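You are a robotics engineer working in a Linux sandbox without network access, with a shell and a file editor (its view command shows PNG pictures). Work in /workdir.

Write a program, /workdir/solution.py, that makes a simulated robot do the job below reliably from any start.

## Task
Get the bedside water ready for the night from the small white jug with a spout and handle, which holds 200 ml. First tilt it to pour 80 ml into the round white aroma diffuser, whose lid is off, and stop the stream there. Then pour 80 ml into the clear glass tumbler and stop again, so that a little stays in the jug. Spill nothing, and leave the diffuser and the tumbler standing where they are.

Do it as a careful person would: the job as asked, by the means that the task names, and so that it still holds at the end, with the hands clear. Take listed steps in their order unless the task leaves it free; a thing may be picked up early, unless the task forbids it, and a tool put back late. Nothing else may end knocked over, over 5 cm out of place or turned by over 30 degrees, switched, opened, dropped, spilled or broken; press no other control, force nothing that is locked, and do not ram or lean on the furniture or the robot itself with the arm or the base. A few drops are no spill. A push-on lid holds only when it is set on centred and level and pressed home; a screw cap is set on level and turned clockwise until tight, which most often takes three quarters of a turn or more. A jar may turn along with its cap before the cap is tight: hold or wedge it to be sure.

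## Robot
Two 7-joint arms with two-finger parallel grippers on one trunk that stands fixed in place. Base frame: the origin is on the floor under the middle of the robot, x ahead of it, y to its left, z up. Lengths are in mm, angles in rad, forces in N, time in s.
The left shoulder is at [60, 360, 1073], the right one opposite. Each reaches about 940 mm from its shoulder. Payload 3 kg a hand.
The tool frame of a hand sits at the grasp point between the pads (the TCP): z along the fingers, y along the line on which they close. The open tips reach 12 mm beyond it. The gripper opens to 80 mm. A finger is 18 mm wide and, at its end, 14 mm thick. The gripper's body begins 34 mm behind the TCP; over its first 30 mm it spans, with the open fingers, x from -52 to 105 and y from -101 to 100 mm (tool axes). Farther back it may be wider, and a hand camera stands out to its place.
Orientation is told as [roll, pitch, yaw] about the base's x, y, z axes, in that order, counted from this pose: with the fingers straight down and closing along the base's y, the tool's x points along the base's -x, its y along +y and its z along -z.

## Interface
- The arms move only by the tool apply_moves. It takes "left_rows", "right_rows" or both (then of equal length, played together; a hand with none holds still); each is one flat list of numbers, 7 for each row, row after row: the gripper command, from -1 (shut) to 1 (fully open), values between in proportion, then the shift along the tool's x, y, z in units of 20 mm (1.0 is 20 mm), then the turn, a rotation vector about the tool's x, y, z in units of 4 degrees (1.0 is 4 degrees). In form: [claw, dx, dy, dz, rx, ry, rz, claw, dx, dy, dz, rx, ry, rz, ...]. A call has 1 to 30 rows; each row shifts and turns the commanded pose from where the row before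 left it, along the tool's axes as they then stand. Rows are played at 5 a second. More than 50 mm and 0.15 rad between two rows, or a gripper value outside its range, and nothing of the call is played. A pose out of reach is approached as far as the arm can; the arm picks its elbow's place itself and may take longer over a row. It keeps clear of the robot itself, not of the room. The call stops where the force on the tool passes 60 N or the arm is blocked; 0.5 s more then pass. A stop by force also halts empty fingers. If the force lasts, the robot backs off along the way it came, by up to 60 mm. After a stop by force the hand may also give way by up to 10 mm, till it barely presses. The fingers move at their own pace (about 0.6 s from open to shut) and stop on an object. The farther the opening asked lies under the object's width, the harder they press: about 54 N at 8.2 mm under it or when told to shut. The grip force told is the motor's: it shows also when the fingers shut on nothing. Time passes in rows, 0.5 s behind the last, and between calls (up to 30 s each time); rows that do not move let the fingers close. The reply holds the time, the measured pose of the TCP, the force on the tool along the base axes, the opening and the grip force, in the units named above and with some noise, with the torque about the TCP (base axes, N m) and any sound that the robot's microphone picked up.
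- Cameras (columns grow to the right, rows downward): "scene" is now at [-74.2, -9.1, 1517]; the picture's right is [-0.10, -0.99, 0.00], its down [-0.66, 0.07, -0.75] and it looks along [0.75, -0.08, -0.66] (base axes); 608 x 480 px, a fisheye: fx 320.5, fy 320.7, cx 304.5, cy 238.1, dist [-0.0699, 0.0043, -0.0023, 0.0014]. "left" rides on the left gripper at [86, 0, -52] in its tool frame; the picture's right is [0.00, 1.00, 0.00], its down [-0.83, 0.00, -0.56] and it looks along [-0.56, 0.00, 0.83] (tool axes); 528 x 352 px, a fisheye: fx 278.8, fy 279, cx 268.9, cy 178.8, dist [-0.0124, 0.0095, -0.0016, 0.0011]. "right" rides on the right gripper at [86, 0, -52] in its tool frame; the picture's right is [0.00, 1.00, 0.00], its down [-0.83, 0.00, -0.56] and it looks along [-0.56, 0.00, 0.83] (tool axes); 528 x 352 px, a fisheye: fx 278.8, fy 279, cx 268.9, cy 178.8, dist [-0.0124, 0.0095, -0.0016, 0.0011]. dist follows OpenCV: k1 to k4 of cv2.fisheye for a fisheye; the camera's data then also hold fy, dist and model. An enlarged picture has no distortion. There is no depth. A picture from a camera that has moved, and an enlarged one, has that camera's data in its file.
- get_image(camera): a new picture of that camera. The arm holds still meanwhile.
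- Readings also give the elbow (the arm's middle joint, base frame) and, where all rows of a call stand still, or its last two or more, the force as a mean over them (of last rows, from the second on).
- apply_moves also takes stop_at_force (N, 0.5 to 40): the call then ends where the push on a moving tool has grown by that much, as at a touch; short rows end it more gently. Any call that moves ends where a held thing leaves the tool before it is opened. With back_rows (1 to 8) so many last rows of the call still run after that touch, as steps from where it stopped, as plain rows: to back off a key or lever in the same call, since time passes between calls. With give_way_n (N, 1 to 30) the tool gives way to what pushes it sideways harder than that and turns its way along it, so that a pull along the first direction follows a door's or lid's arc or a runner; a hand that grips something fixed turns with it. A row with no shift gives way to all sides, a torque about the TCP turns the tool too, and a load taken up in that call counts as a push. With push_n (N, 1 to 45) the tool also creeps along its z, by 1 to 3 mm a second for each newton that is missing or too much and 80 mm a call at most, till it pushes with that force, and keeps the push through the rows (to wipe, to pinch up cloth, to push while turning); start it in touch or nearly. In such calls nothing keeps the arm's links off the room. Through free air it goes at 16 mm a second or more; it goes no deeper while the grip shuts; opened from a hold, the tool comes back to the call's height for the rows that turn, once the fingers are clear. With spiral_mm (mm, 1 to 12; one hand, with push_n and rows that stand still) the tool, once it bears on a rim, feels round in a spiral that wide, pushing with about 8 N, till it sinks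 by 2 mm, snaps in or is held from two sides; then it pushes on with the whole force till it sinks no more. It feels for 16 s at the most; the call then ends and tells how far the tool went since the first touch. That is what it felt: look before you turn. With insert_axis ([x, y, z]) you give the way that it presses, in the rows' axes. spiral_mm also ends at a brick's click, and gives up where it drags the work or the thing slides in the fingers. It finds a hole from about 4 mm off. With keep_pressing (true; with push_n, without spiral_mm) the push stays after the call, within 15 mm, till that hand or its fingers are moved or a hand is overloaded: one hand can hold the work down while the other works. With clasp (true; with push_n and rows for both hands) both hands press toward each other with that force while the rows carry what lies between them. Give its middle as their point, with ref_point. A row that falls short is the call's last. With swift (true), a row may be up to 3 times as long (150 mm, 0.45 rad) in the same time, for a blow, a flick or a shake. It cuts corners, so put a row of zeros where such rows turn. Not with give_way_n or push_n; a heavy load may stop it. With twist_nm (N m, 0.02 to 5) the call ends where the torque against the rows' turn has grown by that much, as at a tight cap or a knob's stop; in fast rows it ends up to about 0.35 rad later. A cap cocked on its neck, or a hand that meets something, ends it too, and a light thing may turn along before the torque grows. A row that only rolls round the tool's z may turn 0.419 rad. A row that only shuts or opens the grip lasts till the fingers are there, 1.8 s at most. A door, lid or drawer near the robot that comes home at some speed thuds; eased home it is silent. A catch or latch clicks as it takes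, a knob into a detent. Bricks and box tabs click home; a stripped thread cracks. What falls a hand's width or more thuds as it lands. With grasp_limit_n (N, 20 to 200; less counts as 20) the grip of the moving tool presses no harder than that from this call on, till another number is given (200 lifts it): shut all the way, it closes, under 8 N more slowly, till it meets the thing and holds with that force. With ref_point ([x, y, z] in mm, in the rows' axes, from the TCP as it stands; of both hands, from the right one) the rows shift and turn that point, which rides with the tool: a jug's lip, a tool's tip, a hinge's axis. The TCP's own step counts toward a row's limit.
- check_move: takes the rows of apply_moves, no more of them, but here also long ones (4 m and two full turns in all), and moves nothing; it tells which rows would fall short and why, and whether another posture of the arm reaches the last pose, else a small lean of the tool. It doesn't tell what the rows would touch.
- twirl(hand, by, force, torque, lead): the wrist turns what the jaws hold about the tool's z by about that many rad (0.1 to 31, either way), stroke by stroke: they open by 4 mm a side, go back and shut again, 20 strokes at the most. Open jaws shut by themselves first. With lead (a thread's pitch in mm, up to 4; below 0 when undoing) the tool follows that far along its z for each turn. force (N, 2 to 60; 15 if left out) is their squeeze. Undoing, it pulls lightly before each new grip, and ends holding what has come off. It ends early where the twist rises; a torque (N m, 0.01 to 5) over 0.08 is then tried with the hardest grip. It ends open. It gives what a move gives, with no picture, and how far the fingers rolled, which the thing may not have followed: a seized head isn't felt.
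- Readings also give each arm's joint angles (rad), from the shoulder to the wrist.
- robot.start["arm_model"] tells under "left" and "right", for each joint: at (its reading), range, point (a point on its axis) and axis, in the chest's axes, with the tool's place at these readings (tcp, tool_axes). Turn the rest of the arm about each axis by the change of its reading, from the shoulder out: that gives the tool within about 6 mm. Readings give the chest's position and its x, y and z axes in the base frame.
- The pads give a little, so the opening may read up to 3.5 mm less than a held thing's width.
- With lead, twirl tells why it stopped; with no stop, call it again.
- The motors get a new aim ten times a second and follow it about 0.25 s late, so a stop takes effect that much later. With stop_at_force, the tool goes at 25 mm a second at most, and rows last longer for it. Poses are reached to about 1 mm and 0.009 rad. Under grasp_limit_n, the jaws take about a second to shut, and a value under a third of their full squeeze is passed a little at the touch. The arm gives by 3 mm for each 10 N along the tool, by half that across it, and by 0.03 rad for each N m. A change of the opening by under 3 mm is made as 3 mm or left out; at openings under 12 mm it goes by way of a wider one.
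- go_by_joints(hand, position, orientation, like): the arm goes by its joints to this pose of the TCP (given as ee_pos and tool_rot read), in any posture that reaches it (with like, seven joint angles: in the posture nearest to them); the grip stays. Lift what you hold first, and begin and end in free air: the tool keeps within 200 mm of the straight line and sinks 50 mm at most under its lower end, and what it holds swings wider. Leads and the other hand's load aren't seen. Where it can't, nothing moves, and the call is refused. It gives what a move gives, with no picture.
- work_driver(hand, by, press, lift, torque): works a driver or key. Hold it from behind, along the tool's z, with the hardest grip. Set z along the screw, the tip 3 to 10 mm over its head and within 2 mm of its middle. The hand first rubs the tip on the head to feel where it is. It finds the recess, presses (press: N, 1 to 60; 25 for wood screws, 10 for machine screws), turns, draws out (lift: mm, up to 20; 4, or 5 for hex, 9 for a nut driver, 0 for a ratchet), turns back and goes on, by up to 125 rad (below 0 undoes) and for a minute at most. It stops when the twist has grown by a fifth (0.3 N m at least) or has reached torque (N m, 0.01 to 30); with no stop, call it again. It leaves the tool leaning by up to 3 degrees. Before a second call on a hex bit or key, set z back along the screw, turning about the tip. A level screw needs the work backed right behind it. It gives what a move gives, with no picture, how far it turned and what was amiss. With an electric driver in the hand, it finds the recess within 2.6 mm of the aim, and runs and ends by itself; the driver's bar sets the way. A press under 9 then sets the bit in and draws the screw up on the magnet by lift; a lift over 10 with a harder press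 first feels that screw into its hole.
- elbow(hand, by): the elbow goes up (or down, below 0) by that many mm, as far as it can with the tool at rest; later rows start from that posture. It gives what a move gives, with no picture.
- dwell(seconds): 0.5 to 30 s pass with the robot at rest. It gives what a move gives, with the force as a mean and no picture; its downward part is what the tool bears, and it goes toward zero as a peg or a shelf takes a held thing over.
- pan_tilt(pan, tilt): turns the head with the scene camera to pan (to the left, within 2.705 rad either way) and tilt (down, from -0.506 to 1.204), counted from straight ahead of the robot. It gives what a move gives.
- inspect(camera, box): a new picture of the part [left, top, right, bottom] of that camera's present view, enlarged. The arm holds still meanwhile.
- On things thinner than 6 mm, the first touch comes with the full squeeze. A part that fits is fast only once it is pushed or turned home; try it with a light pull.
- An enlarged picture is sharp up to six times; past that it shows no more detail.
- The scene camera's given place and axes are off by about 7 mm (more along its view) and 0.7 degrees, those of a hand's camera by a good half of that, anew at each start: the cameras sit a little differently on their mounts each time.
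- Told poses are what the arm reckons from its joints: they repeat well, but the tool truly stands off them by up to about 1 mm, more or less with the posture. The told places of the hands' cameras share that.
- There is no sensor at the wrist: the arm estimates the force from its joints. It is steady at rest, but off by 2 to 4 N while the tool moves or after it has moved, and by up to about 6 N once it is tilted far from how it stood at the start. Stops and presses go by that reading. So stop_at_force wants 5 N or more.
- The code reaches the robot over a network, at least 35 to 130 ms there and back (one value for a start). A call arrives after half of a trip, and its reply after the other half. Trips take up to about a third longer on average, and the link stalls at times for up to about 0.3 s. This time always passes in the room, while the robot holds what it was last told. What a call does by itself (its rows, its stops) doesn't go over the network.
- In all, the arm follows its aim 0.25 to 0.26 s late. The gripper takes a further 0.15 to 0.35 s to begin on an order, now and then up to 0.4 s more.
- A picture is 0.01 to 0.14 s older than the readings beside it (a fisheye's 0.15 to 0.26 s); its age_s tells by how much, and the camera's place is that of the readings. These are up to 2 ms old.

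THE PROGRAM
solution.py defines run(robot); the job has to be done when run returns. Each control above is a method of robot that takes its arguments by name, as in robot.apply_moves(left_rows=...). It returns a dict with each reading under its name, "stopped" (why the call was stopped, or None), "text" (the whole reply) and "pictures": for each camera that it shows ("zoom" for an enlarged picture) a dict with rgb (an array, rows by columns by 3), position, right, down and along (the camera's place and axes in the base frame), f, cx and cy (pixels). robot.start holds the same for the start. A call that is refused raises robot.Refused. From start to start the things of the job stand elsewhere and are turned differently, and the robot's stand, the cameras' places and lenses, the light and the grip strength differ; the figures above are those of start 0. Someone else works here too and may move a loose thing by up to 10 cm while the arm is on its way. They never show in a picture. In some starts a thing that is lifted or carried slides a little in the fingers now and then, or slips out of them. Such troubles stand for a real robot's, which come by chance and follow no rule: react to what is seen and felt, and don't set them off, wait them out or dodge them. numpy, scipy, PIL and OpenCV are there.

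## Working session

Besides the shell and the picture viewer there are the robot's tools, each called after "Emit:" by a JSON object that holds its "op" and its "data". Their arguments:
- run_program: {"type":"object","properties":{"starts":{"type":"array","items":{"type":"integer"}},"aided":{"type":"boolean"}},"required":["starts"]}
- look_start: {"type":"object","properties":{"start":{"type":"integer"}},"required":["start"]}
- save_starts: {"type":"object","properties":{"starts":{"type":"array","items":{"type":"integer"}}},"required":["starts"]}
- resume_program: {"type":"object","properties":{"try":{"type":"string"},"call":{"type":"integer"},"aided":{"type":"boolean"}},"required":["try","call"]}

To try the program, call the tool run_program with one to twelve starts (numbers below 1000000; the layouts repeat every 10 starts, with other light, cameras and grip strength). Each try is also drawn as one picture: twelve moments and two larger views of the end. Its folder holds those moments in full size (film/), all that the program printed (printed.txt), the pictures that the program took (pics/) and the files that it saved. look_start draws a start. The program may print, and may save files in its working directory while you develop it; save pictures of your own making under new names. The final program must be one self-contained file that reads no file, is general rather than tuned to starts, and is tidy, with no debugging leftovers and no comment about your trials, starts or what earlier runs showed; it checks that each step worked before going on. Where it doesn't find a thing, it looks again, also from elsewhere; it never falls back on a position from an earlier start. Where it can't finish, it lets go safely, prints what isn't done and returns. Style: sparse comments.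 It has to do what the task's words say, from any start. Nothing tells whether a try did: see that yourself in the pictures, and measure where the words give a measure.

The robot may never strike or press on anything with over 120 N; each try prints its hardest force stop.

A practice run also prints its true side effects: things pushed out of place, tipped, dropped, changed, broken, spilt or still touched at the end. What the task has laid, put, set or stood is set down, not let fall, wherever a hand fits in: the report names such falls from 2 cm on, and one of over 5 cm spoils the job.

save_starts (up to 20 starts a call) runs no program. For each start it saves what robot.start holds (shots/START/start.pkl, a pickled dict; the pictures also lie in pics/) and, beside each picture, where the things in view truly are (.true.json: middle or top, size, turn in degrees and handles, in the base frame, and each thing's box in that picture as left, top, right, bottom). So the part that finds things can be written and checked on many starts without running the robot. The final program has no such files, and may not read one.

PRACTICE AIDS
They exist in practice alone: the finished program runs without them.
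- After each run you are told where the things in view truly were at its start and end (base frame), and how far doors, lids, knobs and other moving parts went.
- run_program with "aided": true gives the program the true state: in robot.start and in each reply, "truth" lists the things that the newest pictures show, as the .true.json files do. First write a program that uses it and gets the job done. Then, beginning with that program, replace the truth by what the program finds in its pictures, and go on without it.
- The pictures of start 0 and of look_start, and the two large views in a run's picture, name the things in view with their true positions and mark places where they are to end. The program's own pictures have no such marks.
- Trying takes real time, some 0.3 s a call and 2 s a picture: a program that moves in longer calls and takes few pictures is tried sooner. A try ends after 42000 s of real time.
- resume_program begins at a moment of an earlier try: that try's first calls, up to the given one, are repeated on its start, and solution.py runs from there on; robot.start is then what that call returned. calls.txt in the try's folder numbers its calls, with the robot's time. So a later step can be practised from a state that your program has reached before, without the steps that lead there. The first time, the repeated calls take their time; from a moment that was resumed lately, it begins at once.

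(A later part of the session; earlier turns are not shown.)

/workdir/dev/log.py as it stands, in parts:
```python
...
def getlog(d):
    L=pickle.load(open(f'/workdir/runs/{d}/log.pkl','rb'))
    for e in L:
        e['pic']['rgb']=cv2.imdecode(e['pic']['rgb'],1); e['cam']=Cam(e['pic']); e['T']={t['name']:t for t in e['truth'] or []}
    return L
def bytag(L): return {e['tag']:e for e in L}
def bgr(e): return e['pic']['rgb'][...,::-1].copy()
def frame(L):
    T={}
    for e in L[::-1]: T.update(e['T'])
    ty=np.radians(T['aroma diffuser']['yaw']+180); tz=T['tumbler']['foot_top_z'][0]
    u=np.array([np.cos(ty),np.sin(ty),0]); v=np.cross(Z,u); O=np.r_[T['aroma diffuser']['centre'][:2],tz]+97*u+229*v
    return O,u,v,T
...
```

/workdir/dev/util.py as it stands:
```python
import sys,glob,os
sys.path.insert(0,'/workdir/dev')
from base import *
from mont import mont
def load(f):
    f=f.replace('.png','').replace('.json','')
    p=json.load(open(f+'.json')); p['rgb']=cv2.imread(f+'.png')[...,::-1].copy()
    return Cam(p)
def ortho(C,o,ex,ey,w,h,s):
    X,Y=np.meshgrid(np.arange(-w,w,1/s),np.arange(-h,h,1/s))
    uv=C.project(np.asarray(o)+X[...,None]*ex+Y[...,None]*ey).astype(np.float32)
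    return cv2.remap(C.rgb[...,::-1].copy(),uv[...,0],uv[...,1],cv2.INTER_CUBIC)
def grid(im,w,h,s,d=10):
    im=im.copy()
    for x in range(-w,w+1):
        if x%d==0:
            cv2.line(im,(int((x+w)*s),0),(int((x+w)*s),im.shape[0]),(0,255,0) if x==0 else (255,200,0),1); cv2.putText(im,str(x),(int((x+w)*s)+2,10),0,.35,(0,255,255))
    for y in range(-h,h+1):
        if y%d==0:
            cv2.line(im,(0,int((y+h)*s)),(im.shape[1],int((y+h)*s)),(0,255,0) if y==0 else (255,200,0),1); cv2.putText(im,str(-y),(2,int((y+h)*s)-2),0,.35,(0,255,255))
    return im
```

```bash
cd /workdir && cat dev/hdr.py && cat dev/e8.py && cat dev/log.py && cat dev/e5.py
```

```text
LOG=[]
def run(robot):
    try: main(X(robot))
    finally: pickle.dump(LOG,open('log.pkl','wb'))
class X:
    def __init__(s,robot,park=True):
        s.robot=robot; s.R=H(robot,'right'); s.L=H(robot,'left'); s.T={}
    def park(s):
        for h,p in((s.L,[430,190,1090]),(s.R,[460,-300,1060])):
            via(h,[(np.r_[h.p[:2],970],DOWN),(p,DOWN)],step=45)
        s.robot.pan_tilt(pan=-0.1,tilt=0.95)
        s.frame()
    def frame(s):
        s.HC=s.snap('park','scene'); T=s.T
        s.ty=np.radians(T['aroma diffuser']['yaw']+180); s.tz=T['tumbler']['foot_top_z'][0]
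        s.u=np.array([np.cos(s.ty),np.sin(s.ty),0]); s.v=np.cross(Z,s.u); s.O=np.r_[T['aroma diffuser']['centre'][:2],s.tz]+97*s.u+229*s.v
    def W(s,a,b,c): return s.O+a*s.u+b*s.v+c*Z
    def tool(s,a): return jug_R(s.ty+np.radians(a),0)@np.diag([1.,-1,-1])
    def top(s,n): return np.r_[s.T[n]['centre'][:2],s.T[n]['foot_top_z'][1]]
    def keep(s,tag,r,key,store=True):
        p=dict(r['pictures'][key])
        for t in r.get('truth',[]): s.T[t['name']]=t
        if store:
            p['rgb']=cv2.imencode('.png',p['rgb'])[1]
            LOG.append(dict(tag=tag,pic=p,truth=r.get('truth'),right=(s.R.p,s.R.R),left=(s.L.p,s.L.R),clock=s.R.r['clock'],gap=s.R.r['right_finger_gap']))
        return Cam(r['pictures'][key])
    def snap(s,tag,cam,store=True): return s.keep(tag+':'+cam,s.robot.get_image(camera=cam),cam,store)
    def zoom(s,tag,cam,C,P,half): return s.keep(tag+':'+cam+':zoom',zoom_at(s.robot,cam,C,P,half),'zoom')
    def jug(s):
        j=s.T['milk jug']; ja=np.radians(j['yaw'])
        return np.r_[np.array(j['centre'][:2])-20*np.array([np.cos(ja),np.sin(ja)]),s.tz],ja
    def sample(s,tag):
        s.snap(tag,'right',False); j=s.T['milk jug']
        print(tag,s.R.r['clock'],'tilt',j['tilt'],'c',np.round(s.R.R.T@(j['centre']-s.R.p)),'gap',s.R.r['right_finger_gap'])
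        if s.R.r['right_finger_gap']<3: raise SystemExit
def neck_carry(x,a,ca,b,cb):
    Rh=x.R; tool=x.tool; u=x.u
    via(Rh,[(a+[0,0,86],tool(ca))],step=15)
    grip(Rh,-1,4); x.snap('neck','right')
    if (b-a)@u<0: via(Rh,[(a+[0,0,93],tool(ca)),(b+[0,0,93],tool(ca))]+[(b+[0,0,93],tool(k)) for k in np.linspace(ca,cb,4)[1:]],step=8,turn=.13)
    else: via(Rh,[(a+[0,0,93],tool(k)) for k in np.linspace(ca,cb,4)]+[(b+[0,0,93],tool(cb))],step=8,turn=.13)
    x.snap('neck2','right')
    via(Rh,[(b+[0,0,86],tool(cb))],step=4)
    grip(Rh,1,3)
    via(Rh,[(b+[0,0,125],tool(cb)),(b-30*u+[0,0,190],tool(cb))],step=30)
def to_hook(x):
    x.park(); Rh=x.R; W=x.W; tool=x.tool; u=x.u; HC=x.HC
    x.zoom('table','scene',HC,[520,-50,540],110)
    x.zoom('front','scene',HC,W(-190,-20,50),50)
    x.zoom('diff','scene',HC,W(-130,-230,70),50)
    via(Rh,[(W(-220,-250,400),tool(180)),(W(-200,-240,260),tool(180))],step=40)
    C=x.snap('B','right'); x.zoom('B','right',C,W(-160,-230,60),90)
    via(Rh,[(W(-260,-70,230),tool(180))],step=40)
    C=x.snap('A','right'); ax,ja=x.jug(); x.zoom('A','right',C,ax+[0,0,70],70)
    for _ in range(3):
        ax,ja=x.jug(); ha=(np.degrees(ja-x.ty)+90)%360-90
        ca=ha+180 if ha<90 else ha
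        via(Rh,[(ax-30*u+[0,0,175],tool(ca)),(ax+[0,0,125],tool(ca))],step=30)
        x.snap('D','right')
        if np.linalg.norm(x.jug()[0]-ax)<4: break
        print('MOVED',x.jug()[0]-ax)
    st=W(-245,-100,0); cb=ca+135-ha
    neck_carry(x,ax,ca,st,cb)
    x.snap('E','right')
    via(Rh,[(st-30*u+[0,0,230],tool(a)) for a in np.linspace(cb,135,4)[1:]],turn=.145)
    x.snap('E2','right')
    ax,ja=x.jug(); gp,gR=hook(); Rj=jug_R(ja,0); p=ax+Rj@gp; R=Rj@gR
    Rh.claw=-0.35
    via(Rh,[(p-R[:,2]*70+[0,0,150],R)],turn=.14)
    via(Rh,[(p-R[:,2]*70,R)])
    x.snap('F','right')
    via(Rh,[(p-R[:,2]*25,R)]); x.snap('F2','right')
    via(Rh,[(p,R)],step=8)
    x.snap('G0','right')
    grip(Rh,-1,4)
    return ax,ja,p,R
def main(x):
    ax,ja,p,R=to_hook(x); Rh=x.R; v=x.v
    def both(tag):
        x.snap(tag,'right'); x.zoom(tag,'scene',x.HC,Rh.p+[40,0,0],60); x.sample(tag)
    both('G1')
    via(Rh,[(p+[0,0,12],R)],step=6); both('G2')
    via(Rh,[(p+[0,0,150],R)],step=15); both('G3')
    for k in range(4):
        via(Rh,[(p+[0,0,150]-90*v,R)],step=12); x.sample('a')
        via(Rh,[(p+[0,0,150],R)],step=12); x.sample('b')
    via(Rh,[(p+[0,0,30],R)],step=15); both('G4')
from util import *
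np.set_printoptions(precision=2,suppress=True,linewidth=200)
def getlog(d):
    L=pickle.load(open(f'/workdir/runs/{d}/log.pkl','rb'))
    for e in L:
        e['pic']['rgb']=cv2.imdecode(e['pic']['rgb'],1); e['cam']=Cam(e['pic']); e['T']={t['name']:t for t in e['truth'] or []}
    return L
def bytag(L): return {e['tag']:e for e in L}
def bgr(e): return e['pic']['rgb'][...,::-1].copy()
def frame(L):
    T={}
    for e in L[::-1]: T.update(e['T'])
    ty=np.radians(T['aroma diffuser']['yaw']+180); tz=T['tumbler']['foot_top_z'][0]
    u=np.array([np.cos(ty),np.sin(ty),0]); v=np.cross(Z,u); O=np.r_[T['aroma diffuser']['centre'][:2],tz]+97*u+229*v
    return O,u,v,T
def gridded(C,o,ex,ey,x0,x1,y0,y1,s,d=20):
    X,Y=np.meshgrid(np.arange(x0,x1,1/s),np.arange(y1,y0,-1/s))
    uv=C.project(np.asarray(o)+X[...,None]*ex+Y[...,None]*ey).astype(np.float32)
    im=cv2.remap(C.rgb[...,::-1].copy(),uv[...,0],uv[...,1],cv2.INTER_CUBIC); g=im.copy()
    for x in range(int(np.ceil(x0/d)*d),x1,d):
        P=int(round((x-x0)*s)); cv2.line(g,(P,0),(P,g.shape[0]),(255,200,0),1); cv2.putText(g,str(x),(P+1,10),0,.33,(0,255,255))
    for y in range(int(np.ceil(y0/d)*d),y1,d):
        P=int(round((y1-y)*s)); cv2.line(g,(0,P),(g.shape[1],P),(255,200,0),1); cv2.putText(g,str(y),(1,P-2),0,.33,(0,255,255))
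    return cv2.addWeighted(im,.55,g,.45,0)
def run(robot):
    Rh=H(robot,'right'); Rh.claw=-1
    m=np.array([634,-213,621.]); psi=np.radians(230)
    r=robot.get_image(camera='scene'); C=Cam(r['pictures']['scene'])
    def inhand(r):
        t=tr(r); print(Rh.r.get('clock'),t)
        R=Rh.R; h=np.array([np.cos(psi),np.sin(psi),0])
        lean=np.degrees(np.arctan2(-R[:,2]@h,-R[2,2]))+t['tilt']; print('lean',lean)
        return grasp3('handle',np.radians(lean),1)
    gp,gR=inhand(r)
    PP=lambda th:pour_pose(m,psi,np.radians(th),DIFF,14,gp,gR)
    up=lambda a:(a[0]+[0,0,3],a[1])
    via(Rh,[up(PP(th)) for th in [18,22,26,29,31]],turn=.1,step=25)
    r=zoom_at(robot,'scene',C,m+[-30,-20,-20],45); gp,gR=inhand(r)
    via(Rh,[up(PP(th)) for th in [33,36,40,44,48,52,55,57]],turn=.1,step=25)
    for k in range(3):
        r=zoom_at(robot,'scene',C,m+[-30,-20,-20],45); inhand(r)
        if k<2: time.sleep(0.4)
    via(Rh,[up(PP(th)) for th in [54,50,45,40,35,30]],turn=.1,step=25)
    r=zoom_at(robot,'scene',C,m+[-30,-20,-20],45); inhand(r)
    r=zoom_at(robot,'scene',C,m+[-30,-20,-20],80)
```

```bash
cd /workdir/dev && cat util.py mont.py && python3 -c "
from log import *
L=getlog('013_start25')
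print([e['tag'] for e in L])
B=bytag(L)
def tile(ims,w):
    rows=[np.hstack(ims[i:i+w]+[np.zeros_like(ims[0])]*(w-len(ims[i:i+w]))) for i in range(0,len(ims),w)]
    return np.vstack(rows)
cv2.imwrite('/workdir/pics/m1.png',tile([bgr(B[t+':right']) for t in ['E','E2','F','F2','G0','G1','G2','G3','G4']],3))
cv2.imwrite('/workdir/pics/m2.png',tile([bgr(B[t+':scene:zoom']) for t in ['G1','G2','G3','G4']],2))
"
```

```text
import sys,glob,os
sys.path.insert(0,'/workdir/dev')
from base import *
from mont import mont
def load(f):
    f=f.replace('.png','').replace('.json','')
    p=json.load(open(f+'.json')); p['rgb']=cv2.imread(f+'.png')[...,::-1].copy()
    return Cam(p)
def ortho(C,o,ex,ey,w,h,s):
    X,Y=np.meshgrid(np.arange(-w,w,1/s),np.arange(-h,h,1/s))
    uv=C.project(np.asarray(o)+X[...,None]*ex+Y[...,None]*ey).astype(np.float32)
    return cv2.remap(C.rgb[...,::-1].copy(),uv[...,0],uv[...,1],cv2.INTER_CUBIC)
def grid(im,w,h,s,d=10):
    im=im.copy()
    for x in range(-w,w+1):
        if x%d==0:
            cv2.line(im,(int((x+w)*s),0),(int((x+w)*s),im.shape[0]),(0,255,0) if x==0 else (255,200,0),1); cv2.putText(im,str(x),(int((x+w)*s)+2,10),0,.35,(0,255,255))
    for y in range(-h,h+1):
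        if y%d==0:
            cv2.line(im,(0,int((y+h)*s)),(im.shape[1],int((y+h)*s)),(0,255,0) if y==0 else (255,200,0),1); cv2.putText(im,str(-y),(2,int((y+h)*s)-2),0,.35,(0,255,255))
    return im
import cv2,glob,numpy as np,sys
def mont(files,out,cols=3,size=608,label=True):
    ims=[]
    for x in files:
        im=cv2.imread(x) if isinstance(x,str) else x
        s=size/max(im.shape[:2]); im=cv2.resize(im,None,fx=s,fy=s,interpolation=cv2.INTER_AREA if s<1 else cv2.INTER_CUBIC)
        if label and isinstance(x,str): cv2.putText(im,x.split('/')[-1][:-4],(3,14),0,0.5,(0,255,255),1)
        ims.append(im)
    h=max(i.shape[0] for i in ims); w=max(i.shape[1] for i in ims)
    rows=(len(ims)+cols-1)//cols
    M=np.zeros((rows*h,cols*w,3),np.uint8)
    for k,i in enumerate(ims): M[k//cols*h:k//cols*h+i.shape[0],k%cols*w:k%cols*w+i.shape[1]]=i
    cv2.imwrite(out,M)
if __name__=='__main__':
    mont(sys.argv[4:],sys.argv[1],int(sys.argv[2]),int(sys.argv[3]))
['park:scene', 'table:scene:zoom', 'front:scene:zoom', 'diff:scene:zoom', 'B:right', 'B:right:zoom', 'A:right', 'A:right:zoom', 'D:right', 'neck:right', 'neck2:right', 'E:right', 'E2:right', 'F:right', 'F2:right', 'G0:right', 'G1:right', 'G1:scene:zoom', 'G2:right', 'G2:scene:zoom', 'G3:right', 'G3:scene:zoom', 'G4:right', 'G4:scene:zoom']
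```

View /workdir/pics/m1.png

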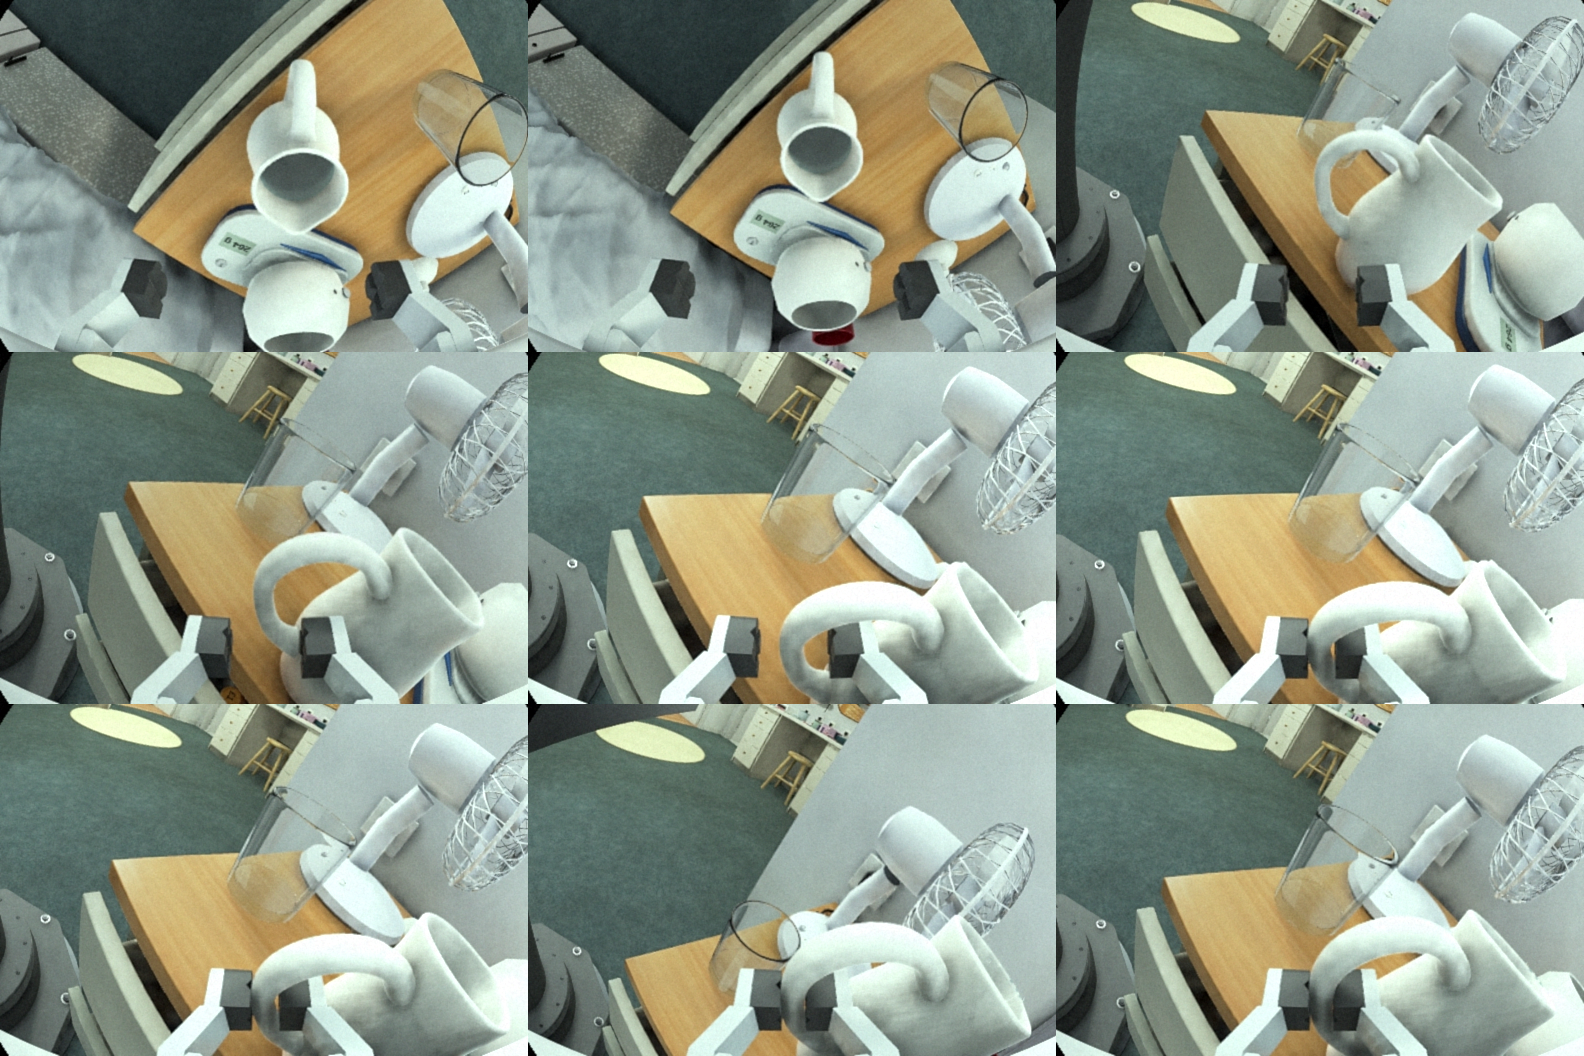

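View /workdir/pics/m2.png

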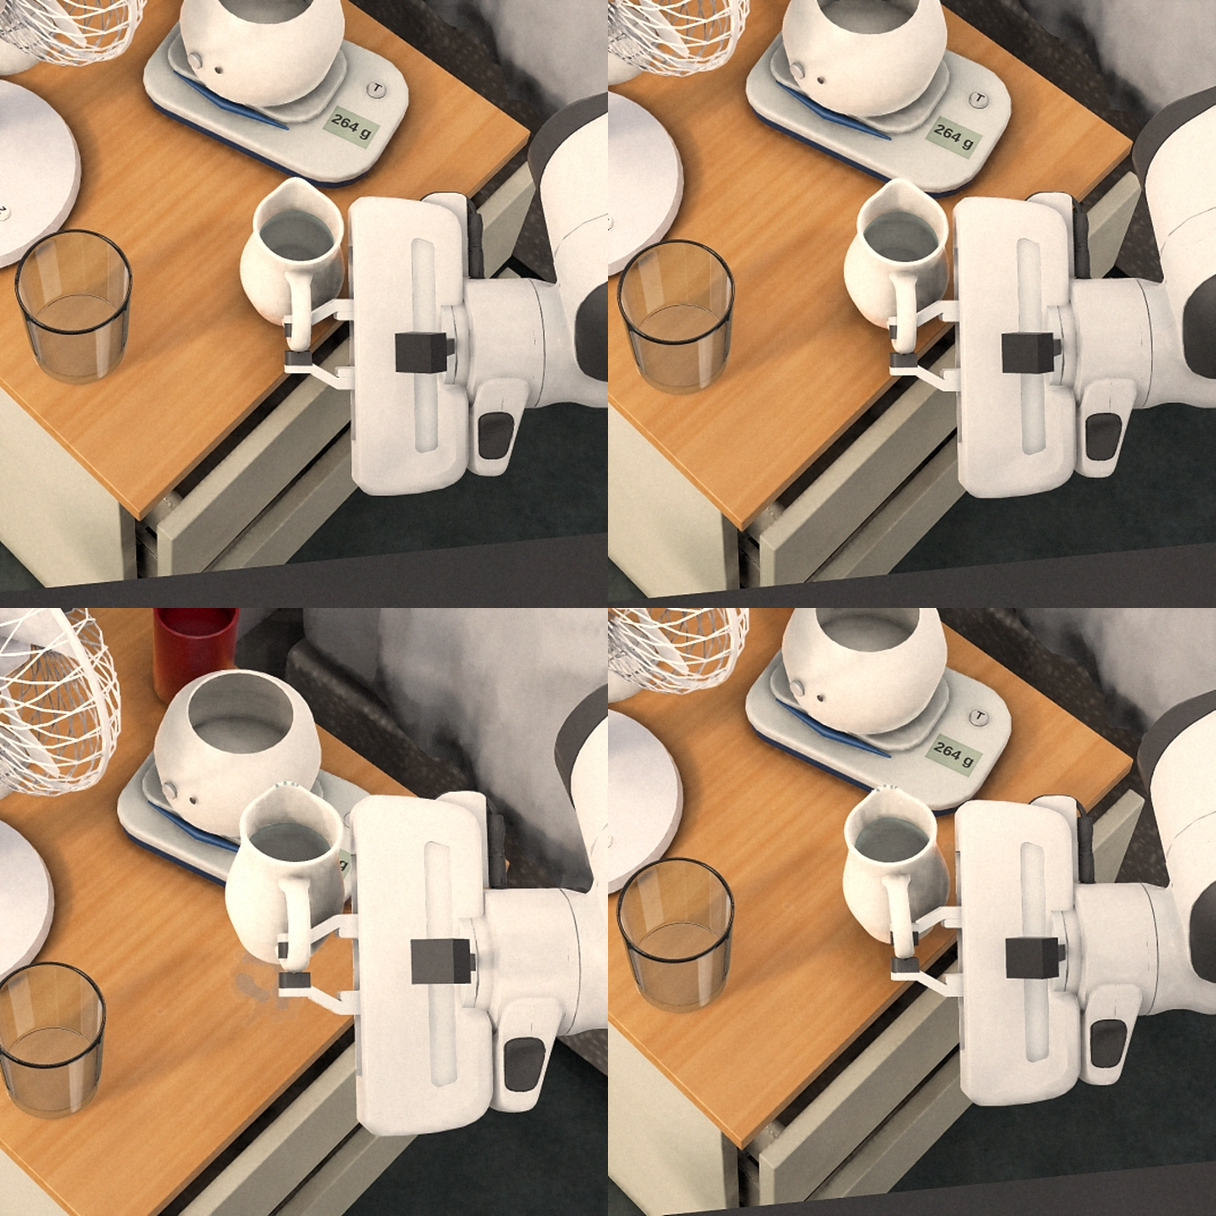

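```bash
cd /workdir && ls runs/013_start25 && cat runs/013_start25/printed.txt && cat runs/013_start25/calls.txt | tail -50 && for s in 21 26 27 28 29; do echo == $s; cat runs/013_start$s/printed.txt; done
```

```text
calls.txt
film
film.png
log.pkl
moves.txt
pics
printed.txt
solution.py
grip 60.8 32.4
grip 79.8 0.3
grip 9.8 31.8
G1 35.8 tilt 0 c [-26.  41.   2.] gap 9.8
G2 37.3 tilt 0 c [-26.  40.   3.] gap 9.8
G3 40.1 tilt 7 c [-24.  38.   4.] gap 8.6
a 42.6 tilt 7 c [-24.  38.   3.] gap 8.6
b 44.9 tilt 8 c [-23.  38.   3.] gap 8.6
a 47.2 tilt 8 c [-23.  37.   3.] gap 8.6
b 49.5 tilt 8 c [-23.  38.   3.] gap 8.6
a 51.8 tilt 7 c [-24.  38.   3.] gap 8.6
b 54.1 tilt 8 c [-25.  38.   5.] gap 8.3
a 56.3 tilt 7 c [-26.  38.   5.] gap 8.3
b 58.6 tilt 10 c [-25.  39.   5.] gap 8.5
G4 60.9 tilt 10 c [-25.  38.   5.] gap 8.5
16 13.8 s apply_moves
17 15.6 s apply_moves
18 15.7 s get_image
19 20.1 s apply_moves
20 20.1 s get_image
21 21.1 s apply_moves
22 22.7 s apply_moves
23 24.3 s apply_moves
24 24.4 s get_image
25 25.8 s apply_moves
26 25.9 s get_image
27 29.3 s apply_moves
28 31.3 s apply_moves
29 31.4 s get_image
30 32.4 s apply_moves
31 32.5 s get_image
32 33.9 s apply_moves
33 34.0 s get_image
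34 35.8 s apply_moves
35 35.8 s get_image
36 35.9 s inspect
37 36.1 s get_image
38 37.3 s apply_moves
39 37.4 s get_image
40 37.4 s inspect
41 37.5 s get_image
42 40.1 s apply_moves
43 40.2 s get_image
44 40.3 s inspect
45 40.4 s get_image
46 42.6 s apply_moves
47 42.7 s get_image
48 44.9 s apply_moves
49 45.0 s get_image
50 47.2 s apply_moves
51 47.3 s get_image
52 49.5 s apply_moves
53 49.6 s get_image
54 51.8 s apply_moves
55 51.9 s get_image
56 54.1 s apply_moves
57 54.1 s get_image
58 56.3 s apply_moves
59 56.4 s get_image
60 58.6 s apply_moves
61 58.7 s get_image
62 60.9 s apply_moves
63 61.0 s get_image
64 61.1 s inspect
65 61.2 s get_image
== 21
grip 60.9 40.8
grip 79.9 0.0
grip 9.5 40.8
G1 36.8 tilt 1 c [-25.  41.   2.] gap 9.5
G2 38.5 tilt 2 c [-25.  41.   2.] gap 9.5
G3 41.5 tilt 2 c [-25.  42.   2.] gap 9.5
a 44.1 tilt 2 c [-25.  41.   2.] gap 9.5
b 46.6 tilt 2 c [-24.  41.   2.] gap 9.5
a 48.9 tilt 2 c [-25.  42.   1.] gap 9.5
b 51.3 tilt 2 c [-25.  42.   1.] gap 9.5
a 53.7 tilt 1 c [-25.  41.   2.] gap 9.2
b 56.0 tilt 4 c [-25.  39.   2.] gap 8.5
a 58.4 tilt 4 c [-25.  39.   2.] gap 8.5
b 60.8 tilt 4 c [-24.  39.   1.] gap 8.5
G4 63.1 tilt 4 c [-24.  40.   2.] gap 8.5
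== 26
grip 61.0 46.1
grip 79.9 0.0
grip 9.2 46.0
G1 40.3 tilt 1 c [-25.  41.   3.] gap 9.2
G2 41.7 tilt 2 c [-25.  41.   3.] gap 9.2
G3 44.5 tilt 1 c [-25.  41.   3.] gap 9.2
a 46.9 tilt 1 c [-25.  41.   3.] gap 9.2
b 49.2 tilt 1 c [-25.  41.   3.] gap 9.2
a 51.4 tilt 1 c [-25.  41.   3.] gap 9.2
b 53.6 tilt 1 c [-25.  41.   3.] gap 9.2
a 55.9 tilt 1 c [-25.  41.   3.] gap 9.2
b 58.1 tilt 1 c [-25.  41.   3.] gap 9.2
a 60.3 tilt 1 c [-26.  41.   3.] gap 9.2
b 62.5 tilt 1 c [-25.  42.   3.] gap 9.2
G4 64.7 tilt 1 c [-25.  42.   3.] gap 9.2
== 27
grip 60.7 38.5
grip 79.8 0.0
grip 9.6 39.1
G1 40.7 tilt 1 c [-25.  41.   3.] gap 9.6
G2 42.2 tilt 2 c [-25.  42.   2.] gap 9.6
G3 45.1 tilt 1 c [-25.  41.   3.] gap 9.6
a 47.7 tilt 1 c [-25.  41.   2.] gap 9.6
b 49.9 tilt 1 c [-25.  41.   2.] gap 9.6
a 52.2 tilt 5 c [-25.  38.   2.] gap 8.5
b 54.5 tilt 5 c [-25.  39.   2.] gap 8.5
a 56.8 tilt 5 c [-24.  39.   2.] gap 8.5
b 59.1 tilt 5 c [-25.  39.   2.] gap 8.5
a 61.4 tilt 5 c [-25.  39.   2.] gap 8.5
b 63.7 tilt 5 c [-25.  38.   2.] gap 8.5
G4 66.2 tilt 5 c [-24.  39.   3.] gap 8.5
== 28
grip 61.2 21.8
grip 79.9 0.1
grip 10.2 21.9
G1 40.1 tilt 0 c [-26.  41.   4.] gap 10.2
G2 41.3 tilt 0 c [-26.  41.   4.] gap 10.2
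G3 44.1 tilt 1 c [-27.  40.   3.] gap 10.2
a 46.4 tilt 0 c [-26.  41.   4.] gap 10.2
b 48.6 tilt 0 c [-26.  41.   4.] gap 10.2
a 50.9 tilt 0 c [-26.  40.   4.] gap 10.2
b 53.1 tilt 0 c [-26.  40.   4.] gap 10.2
a 55.3 tilt 0 c [-26.  40.   4.] gap 10.2
b 57.5 tilt 0 c [-27.  41.   4.] gap 10.2
a 59.8 tilt 0 c [-27.  41.   3.] gap 10.2
b 62.0 tilt 0 c [-27.  41.   4.] gap 10.2
G4 64.2 tilt 0 c [-27.  41.   4.] gap 10.2
== 29
grip 60.7 49.8
grip 79.9 0.1
grip 9.2 49.9
G1 41.2 tilt 0 c [-25.  42.   3.] gap 9.2
G2 42.7 tilt 2 c [-25.  42.   3.] gap 9.7
G3 45.7 tilt 2 c [-25.  41.   3.] gap 9.5
a 48.2 tilt 3 c [-25.  41.   3.] gap 9.5
b 50.5 tilt 2 c [-25.  42.   3.] gap 9.5
a 52.8 tilt 2 c [-24.  42.   3.] gap 9.5
b 55.1 tilt 2 c [-25.  42.   3.] gap 9.5
a 57.6 tilt 2 c [-25.  41.   3.] gap 9.5
b 59.9 tilt 2 c [-25.  42.   3.] gap 9.5
a 62.2 tilt 2 c [-25.  42.   3.] gap 9.5
b 64.5 tilt 2 c [-25.  40.   4.] gap 8.8
G4 67.0 tilt 4 c [-24.  39.   3.] gap 8.4
```

```bash
cd /workdir/dev && python3 -c "
from log import *
L=getlog('013_start25'); B=bytag(L)
a=cv2.resize(bgr(B['G3:scene:zoom'])[130:450,170:400],None,fx=3,fy=3,interpolation=cv2.INTER_CUBIC)
b=cv2.resize(bgr(B['G4:scene:zoom'])[130:450,170:400],None,fx=3,fy=3,interpolation=cv2.INTER_CUBIC)
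cv2.imwrite('/workdir/pics/m1.png',np.hstack([a,b]))
print(B['G4:scene:zoom']['T'].keys()); print(B['G4:scene:zoom']['T']['milk jug'])
"
```

```text
dict_keys(['milk jug', 'aroma diffuser', 'tumbler', 'aroma diffuser power button', 'top bedside drawer', 'parcel scale tare button', 'fan high button', 'parcel scale', 'desk fan', 'fan head', 'fan rotor', 'middle bedside drawer', 'rechargeable cell', 'diffuser lid', 'jar candle', 'desk fan cord'])
{'name': 'milk jug', 'centre': [424.0, -151.0, 571.0], 'size': [115.0, 75.0, 100.0], 'yaw': 177.0, 'tilt': 10, 'foot_top_z': [511.0, 631.0], 'handles': [[373.0, -146.0, 591.0]]}
```

View /workdir/pics/m1.png

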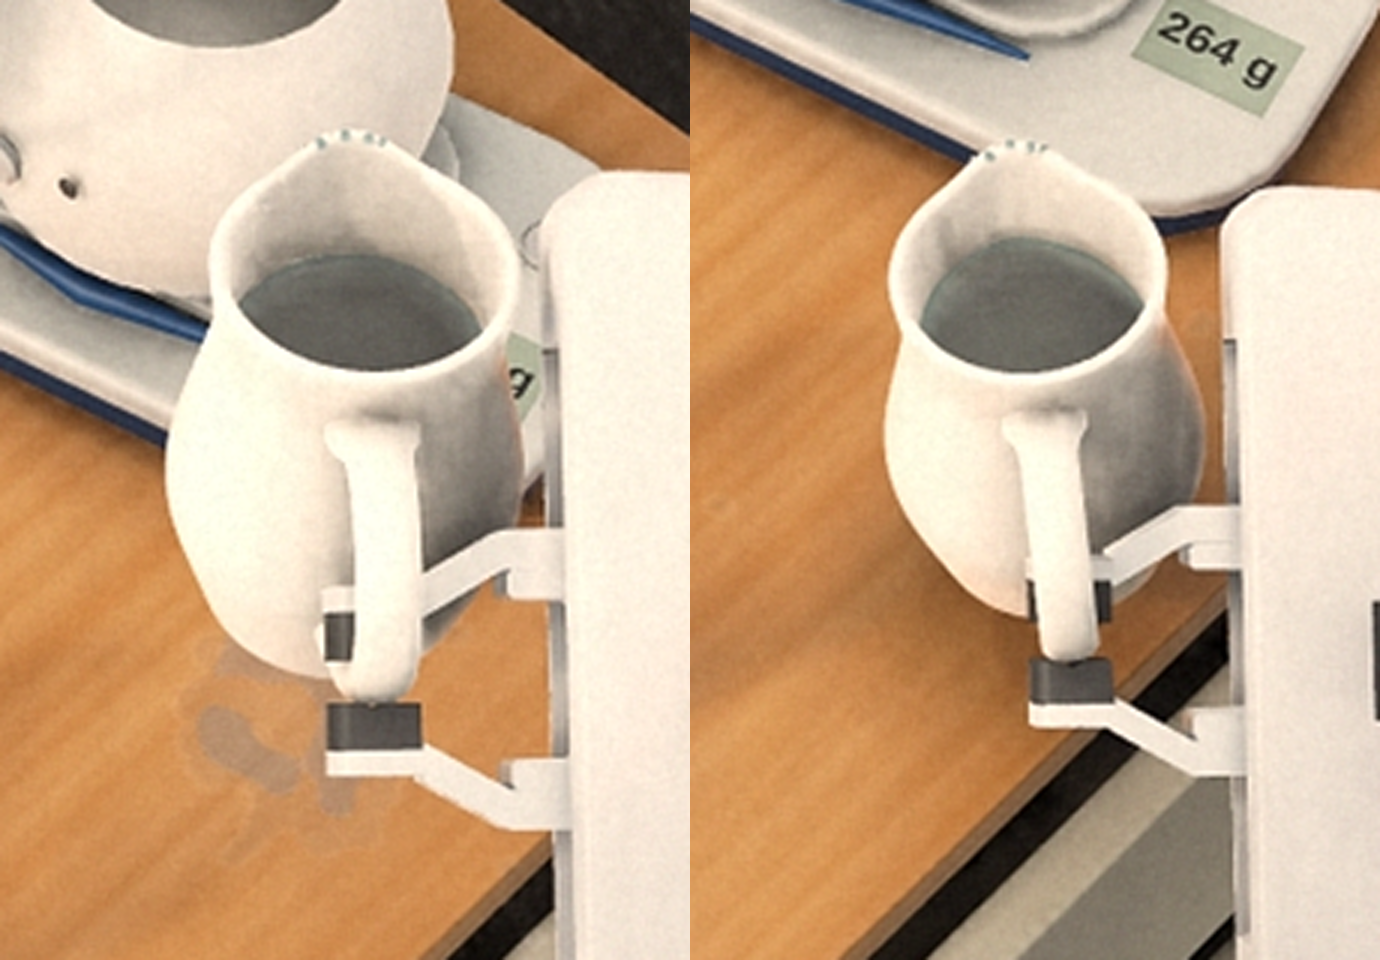

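View /workdir/runs/013_start25/film.png

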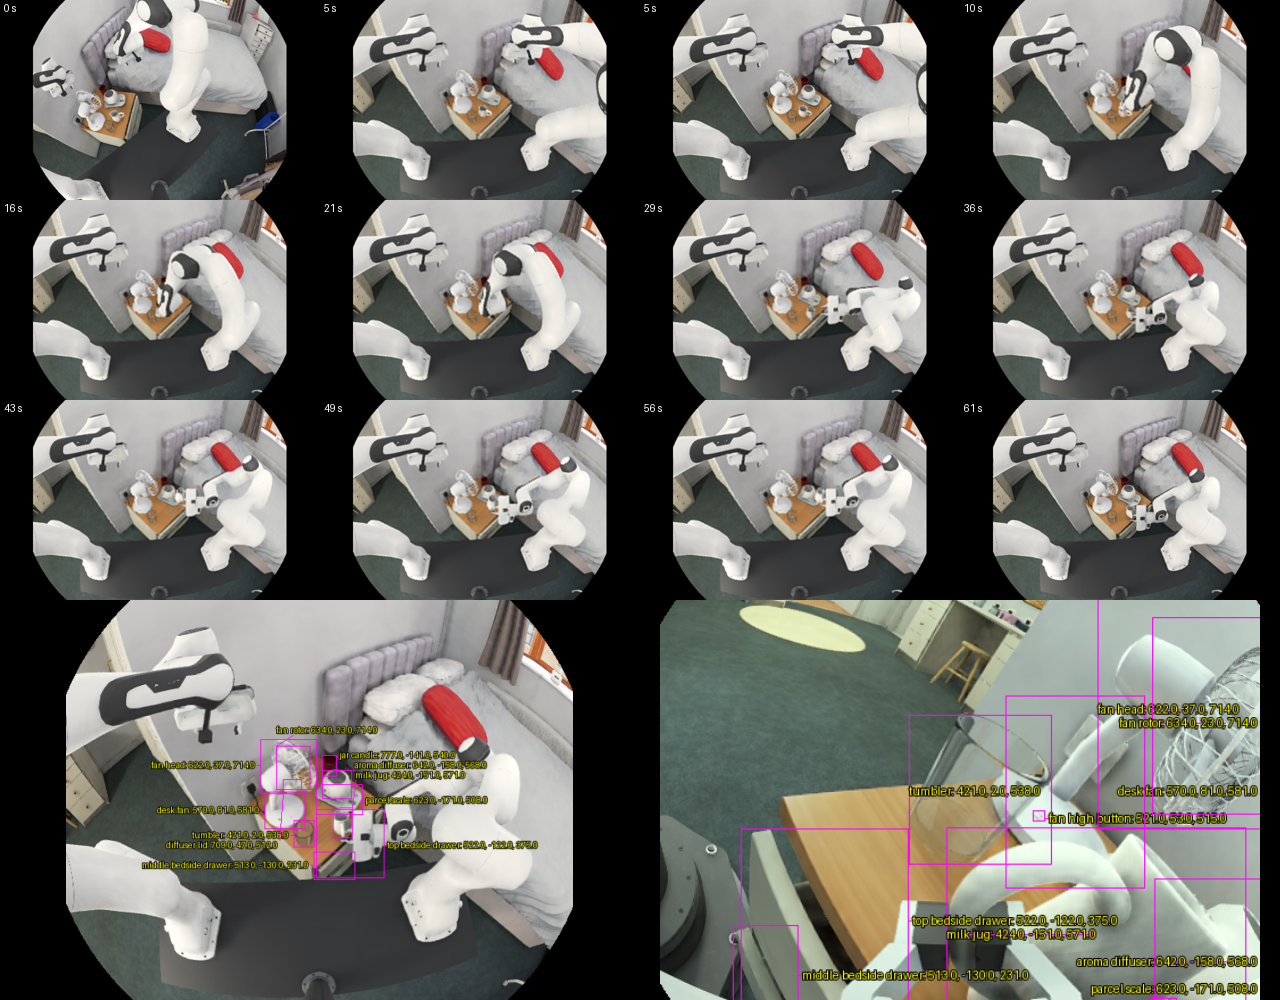

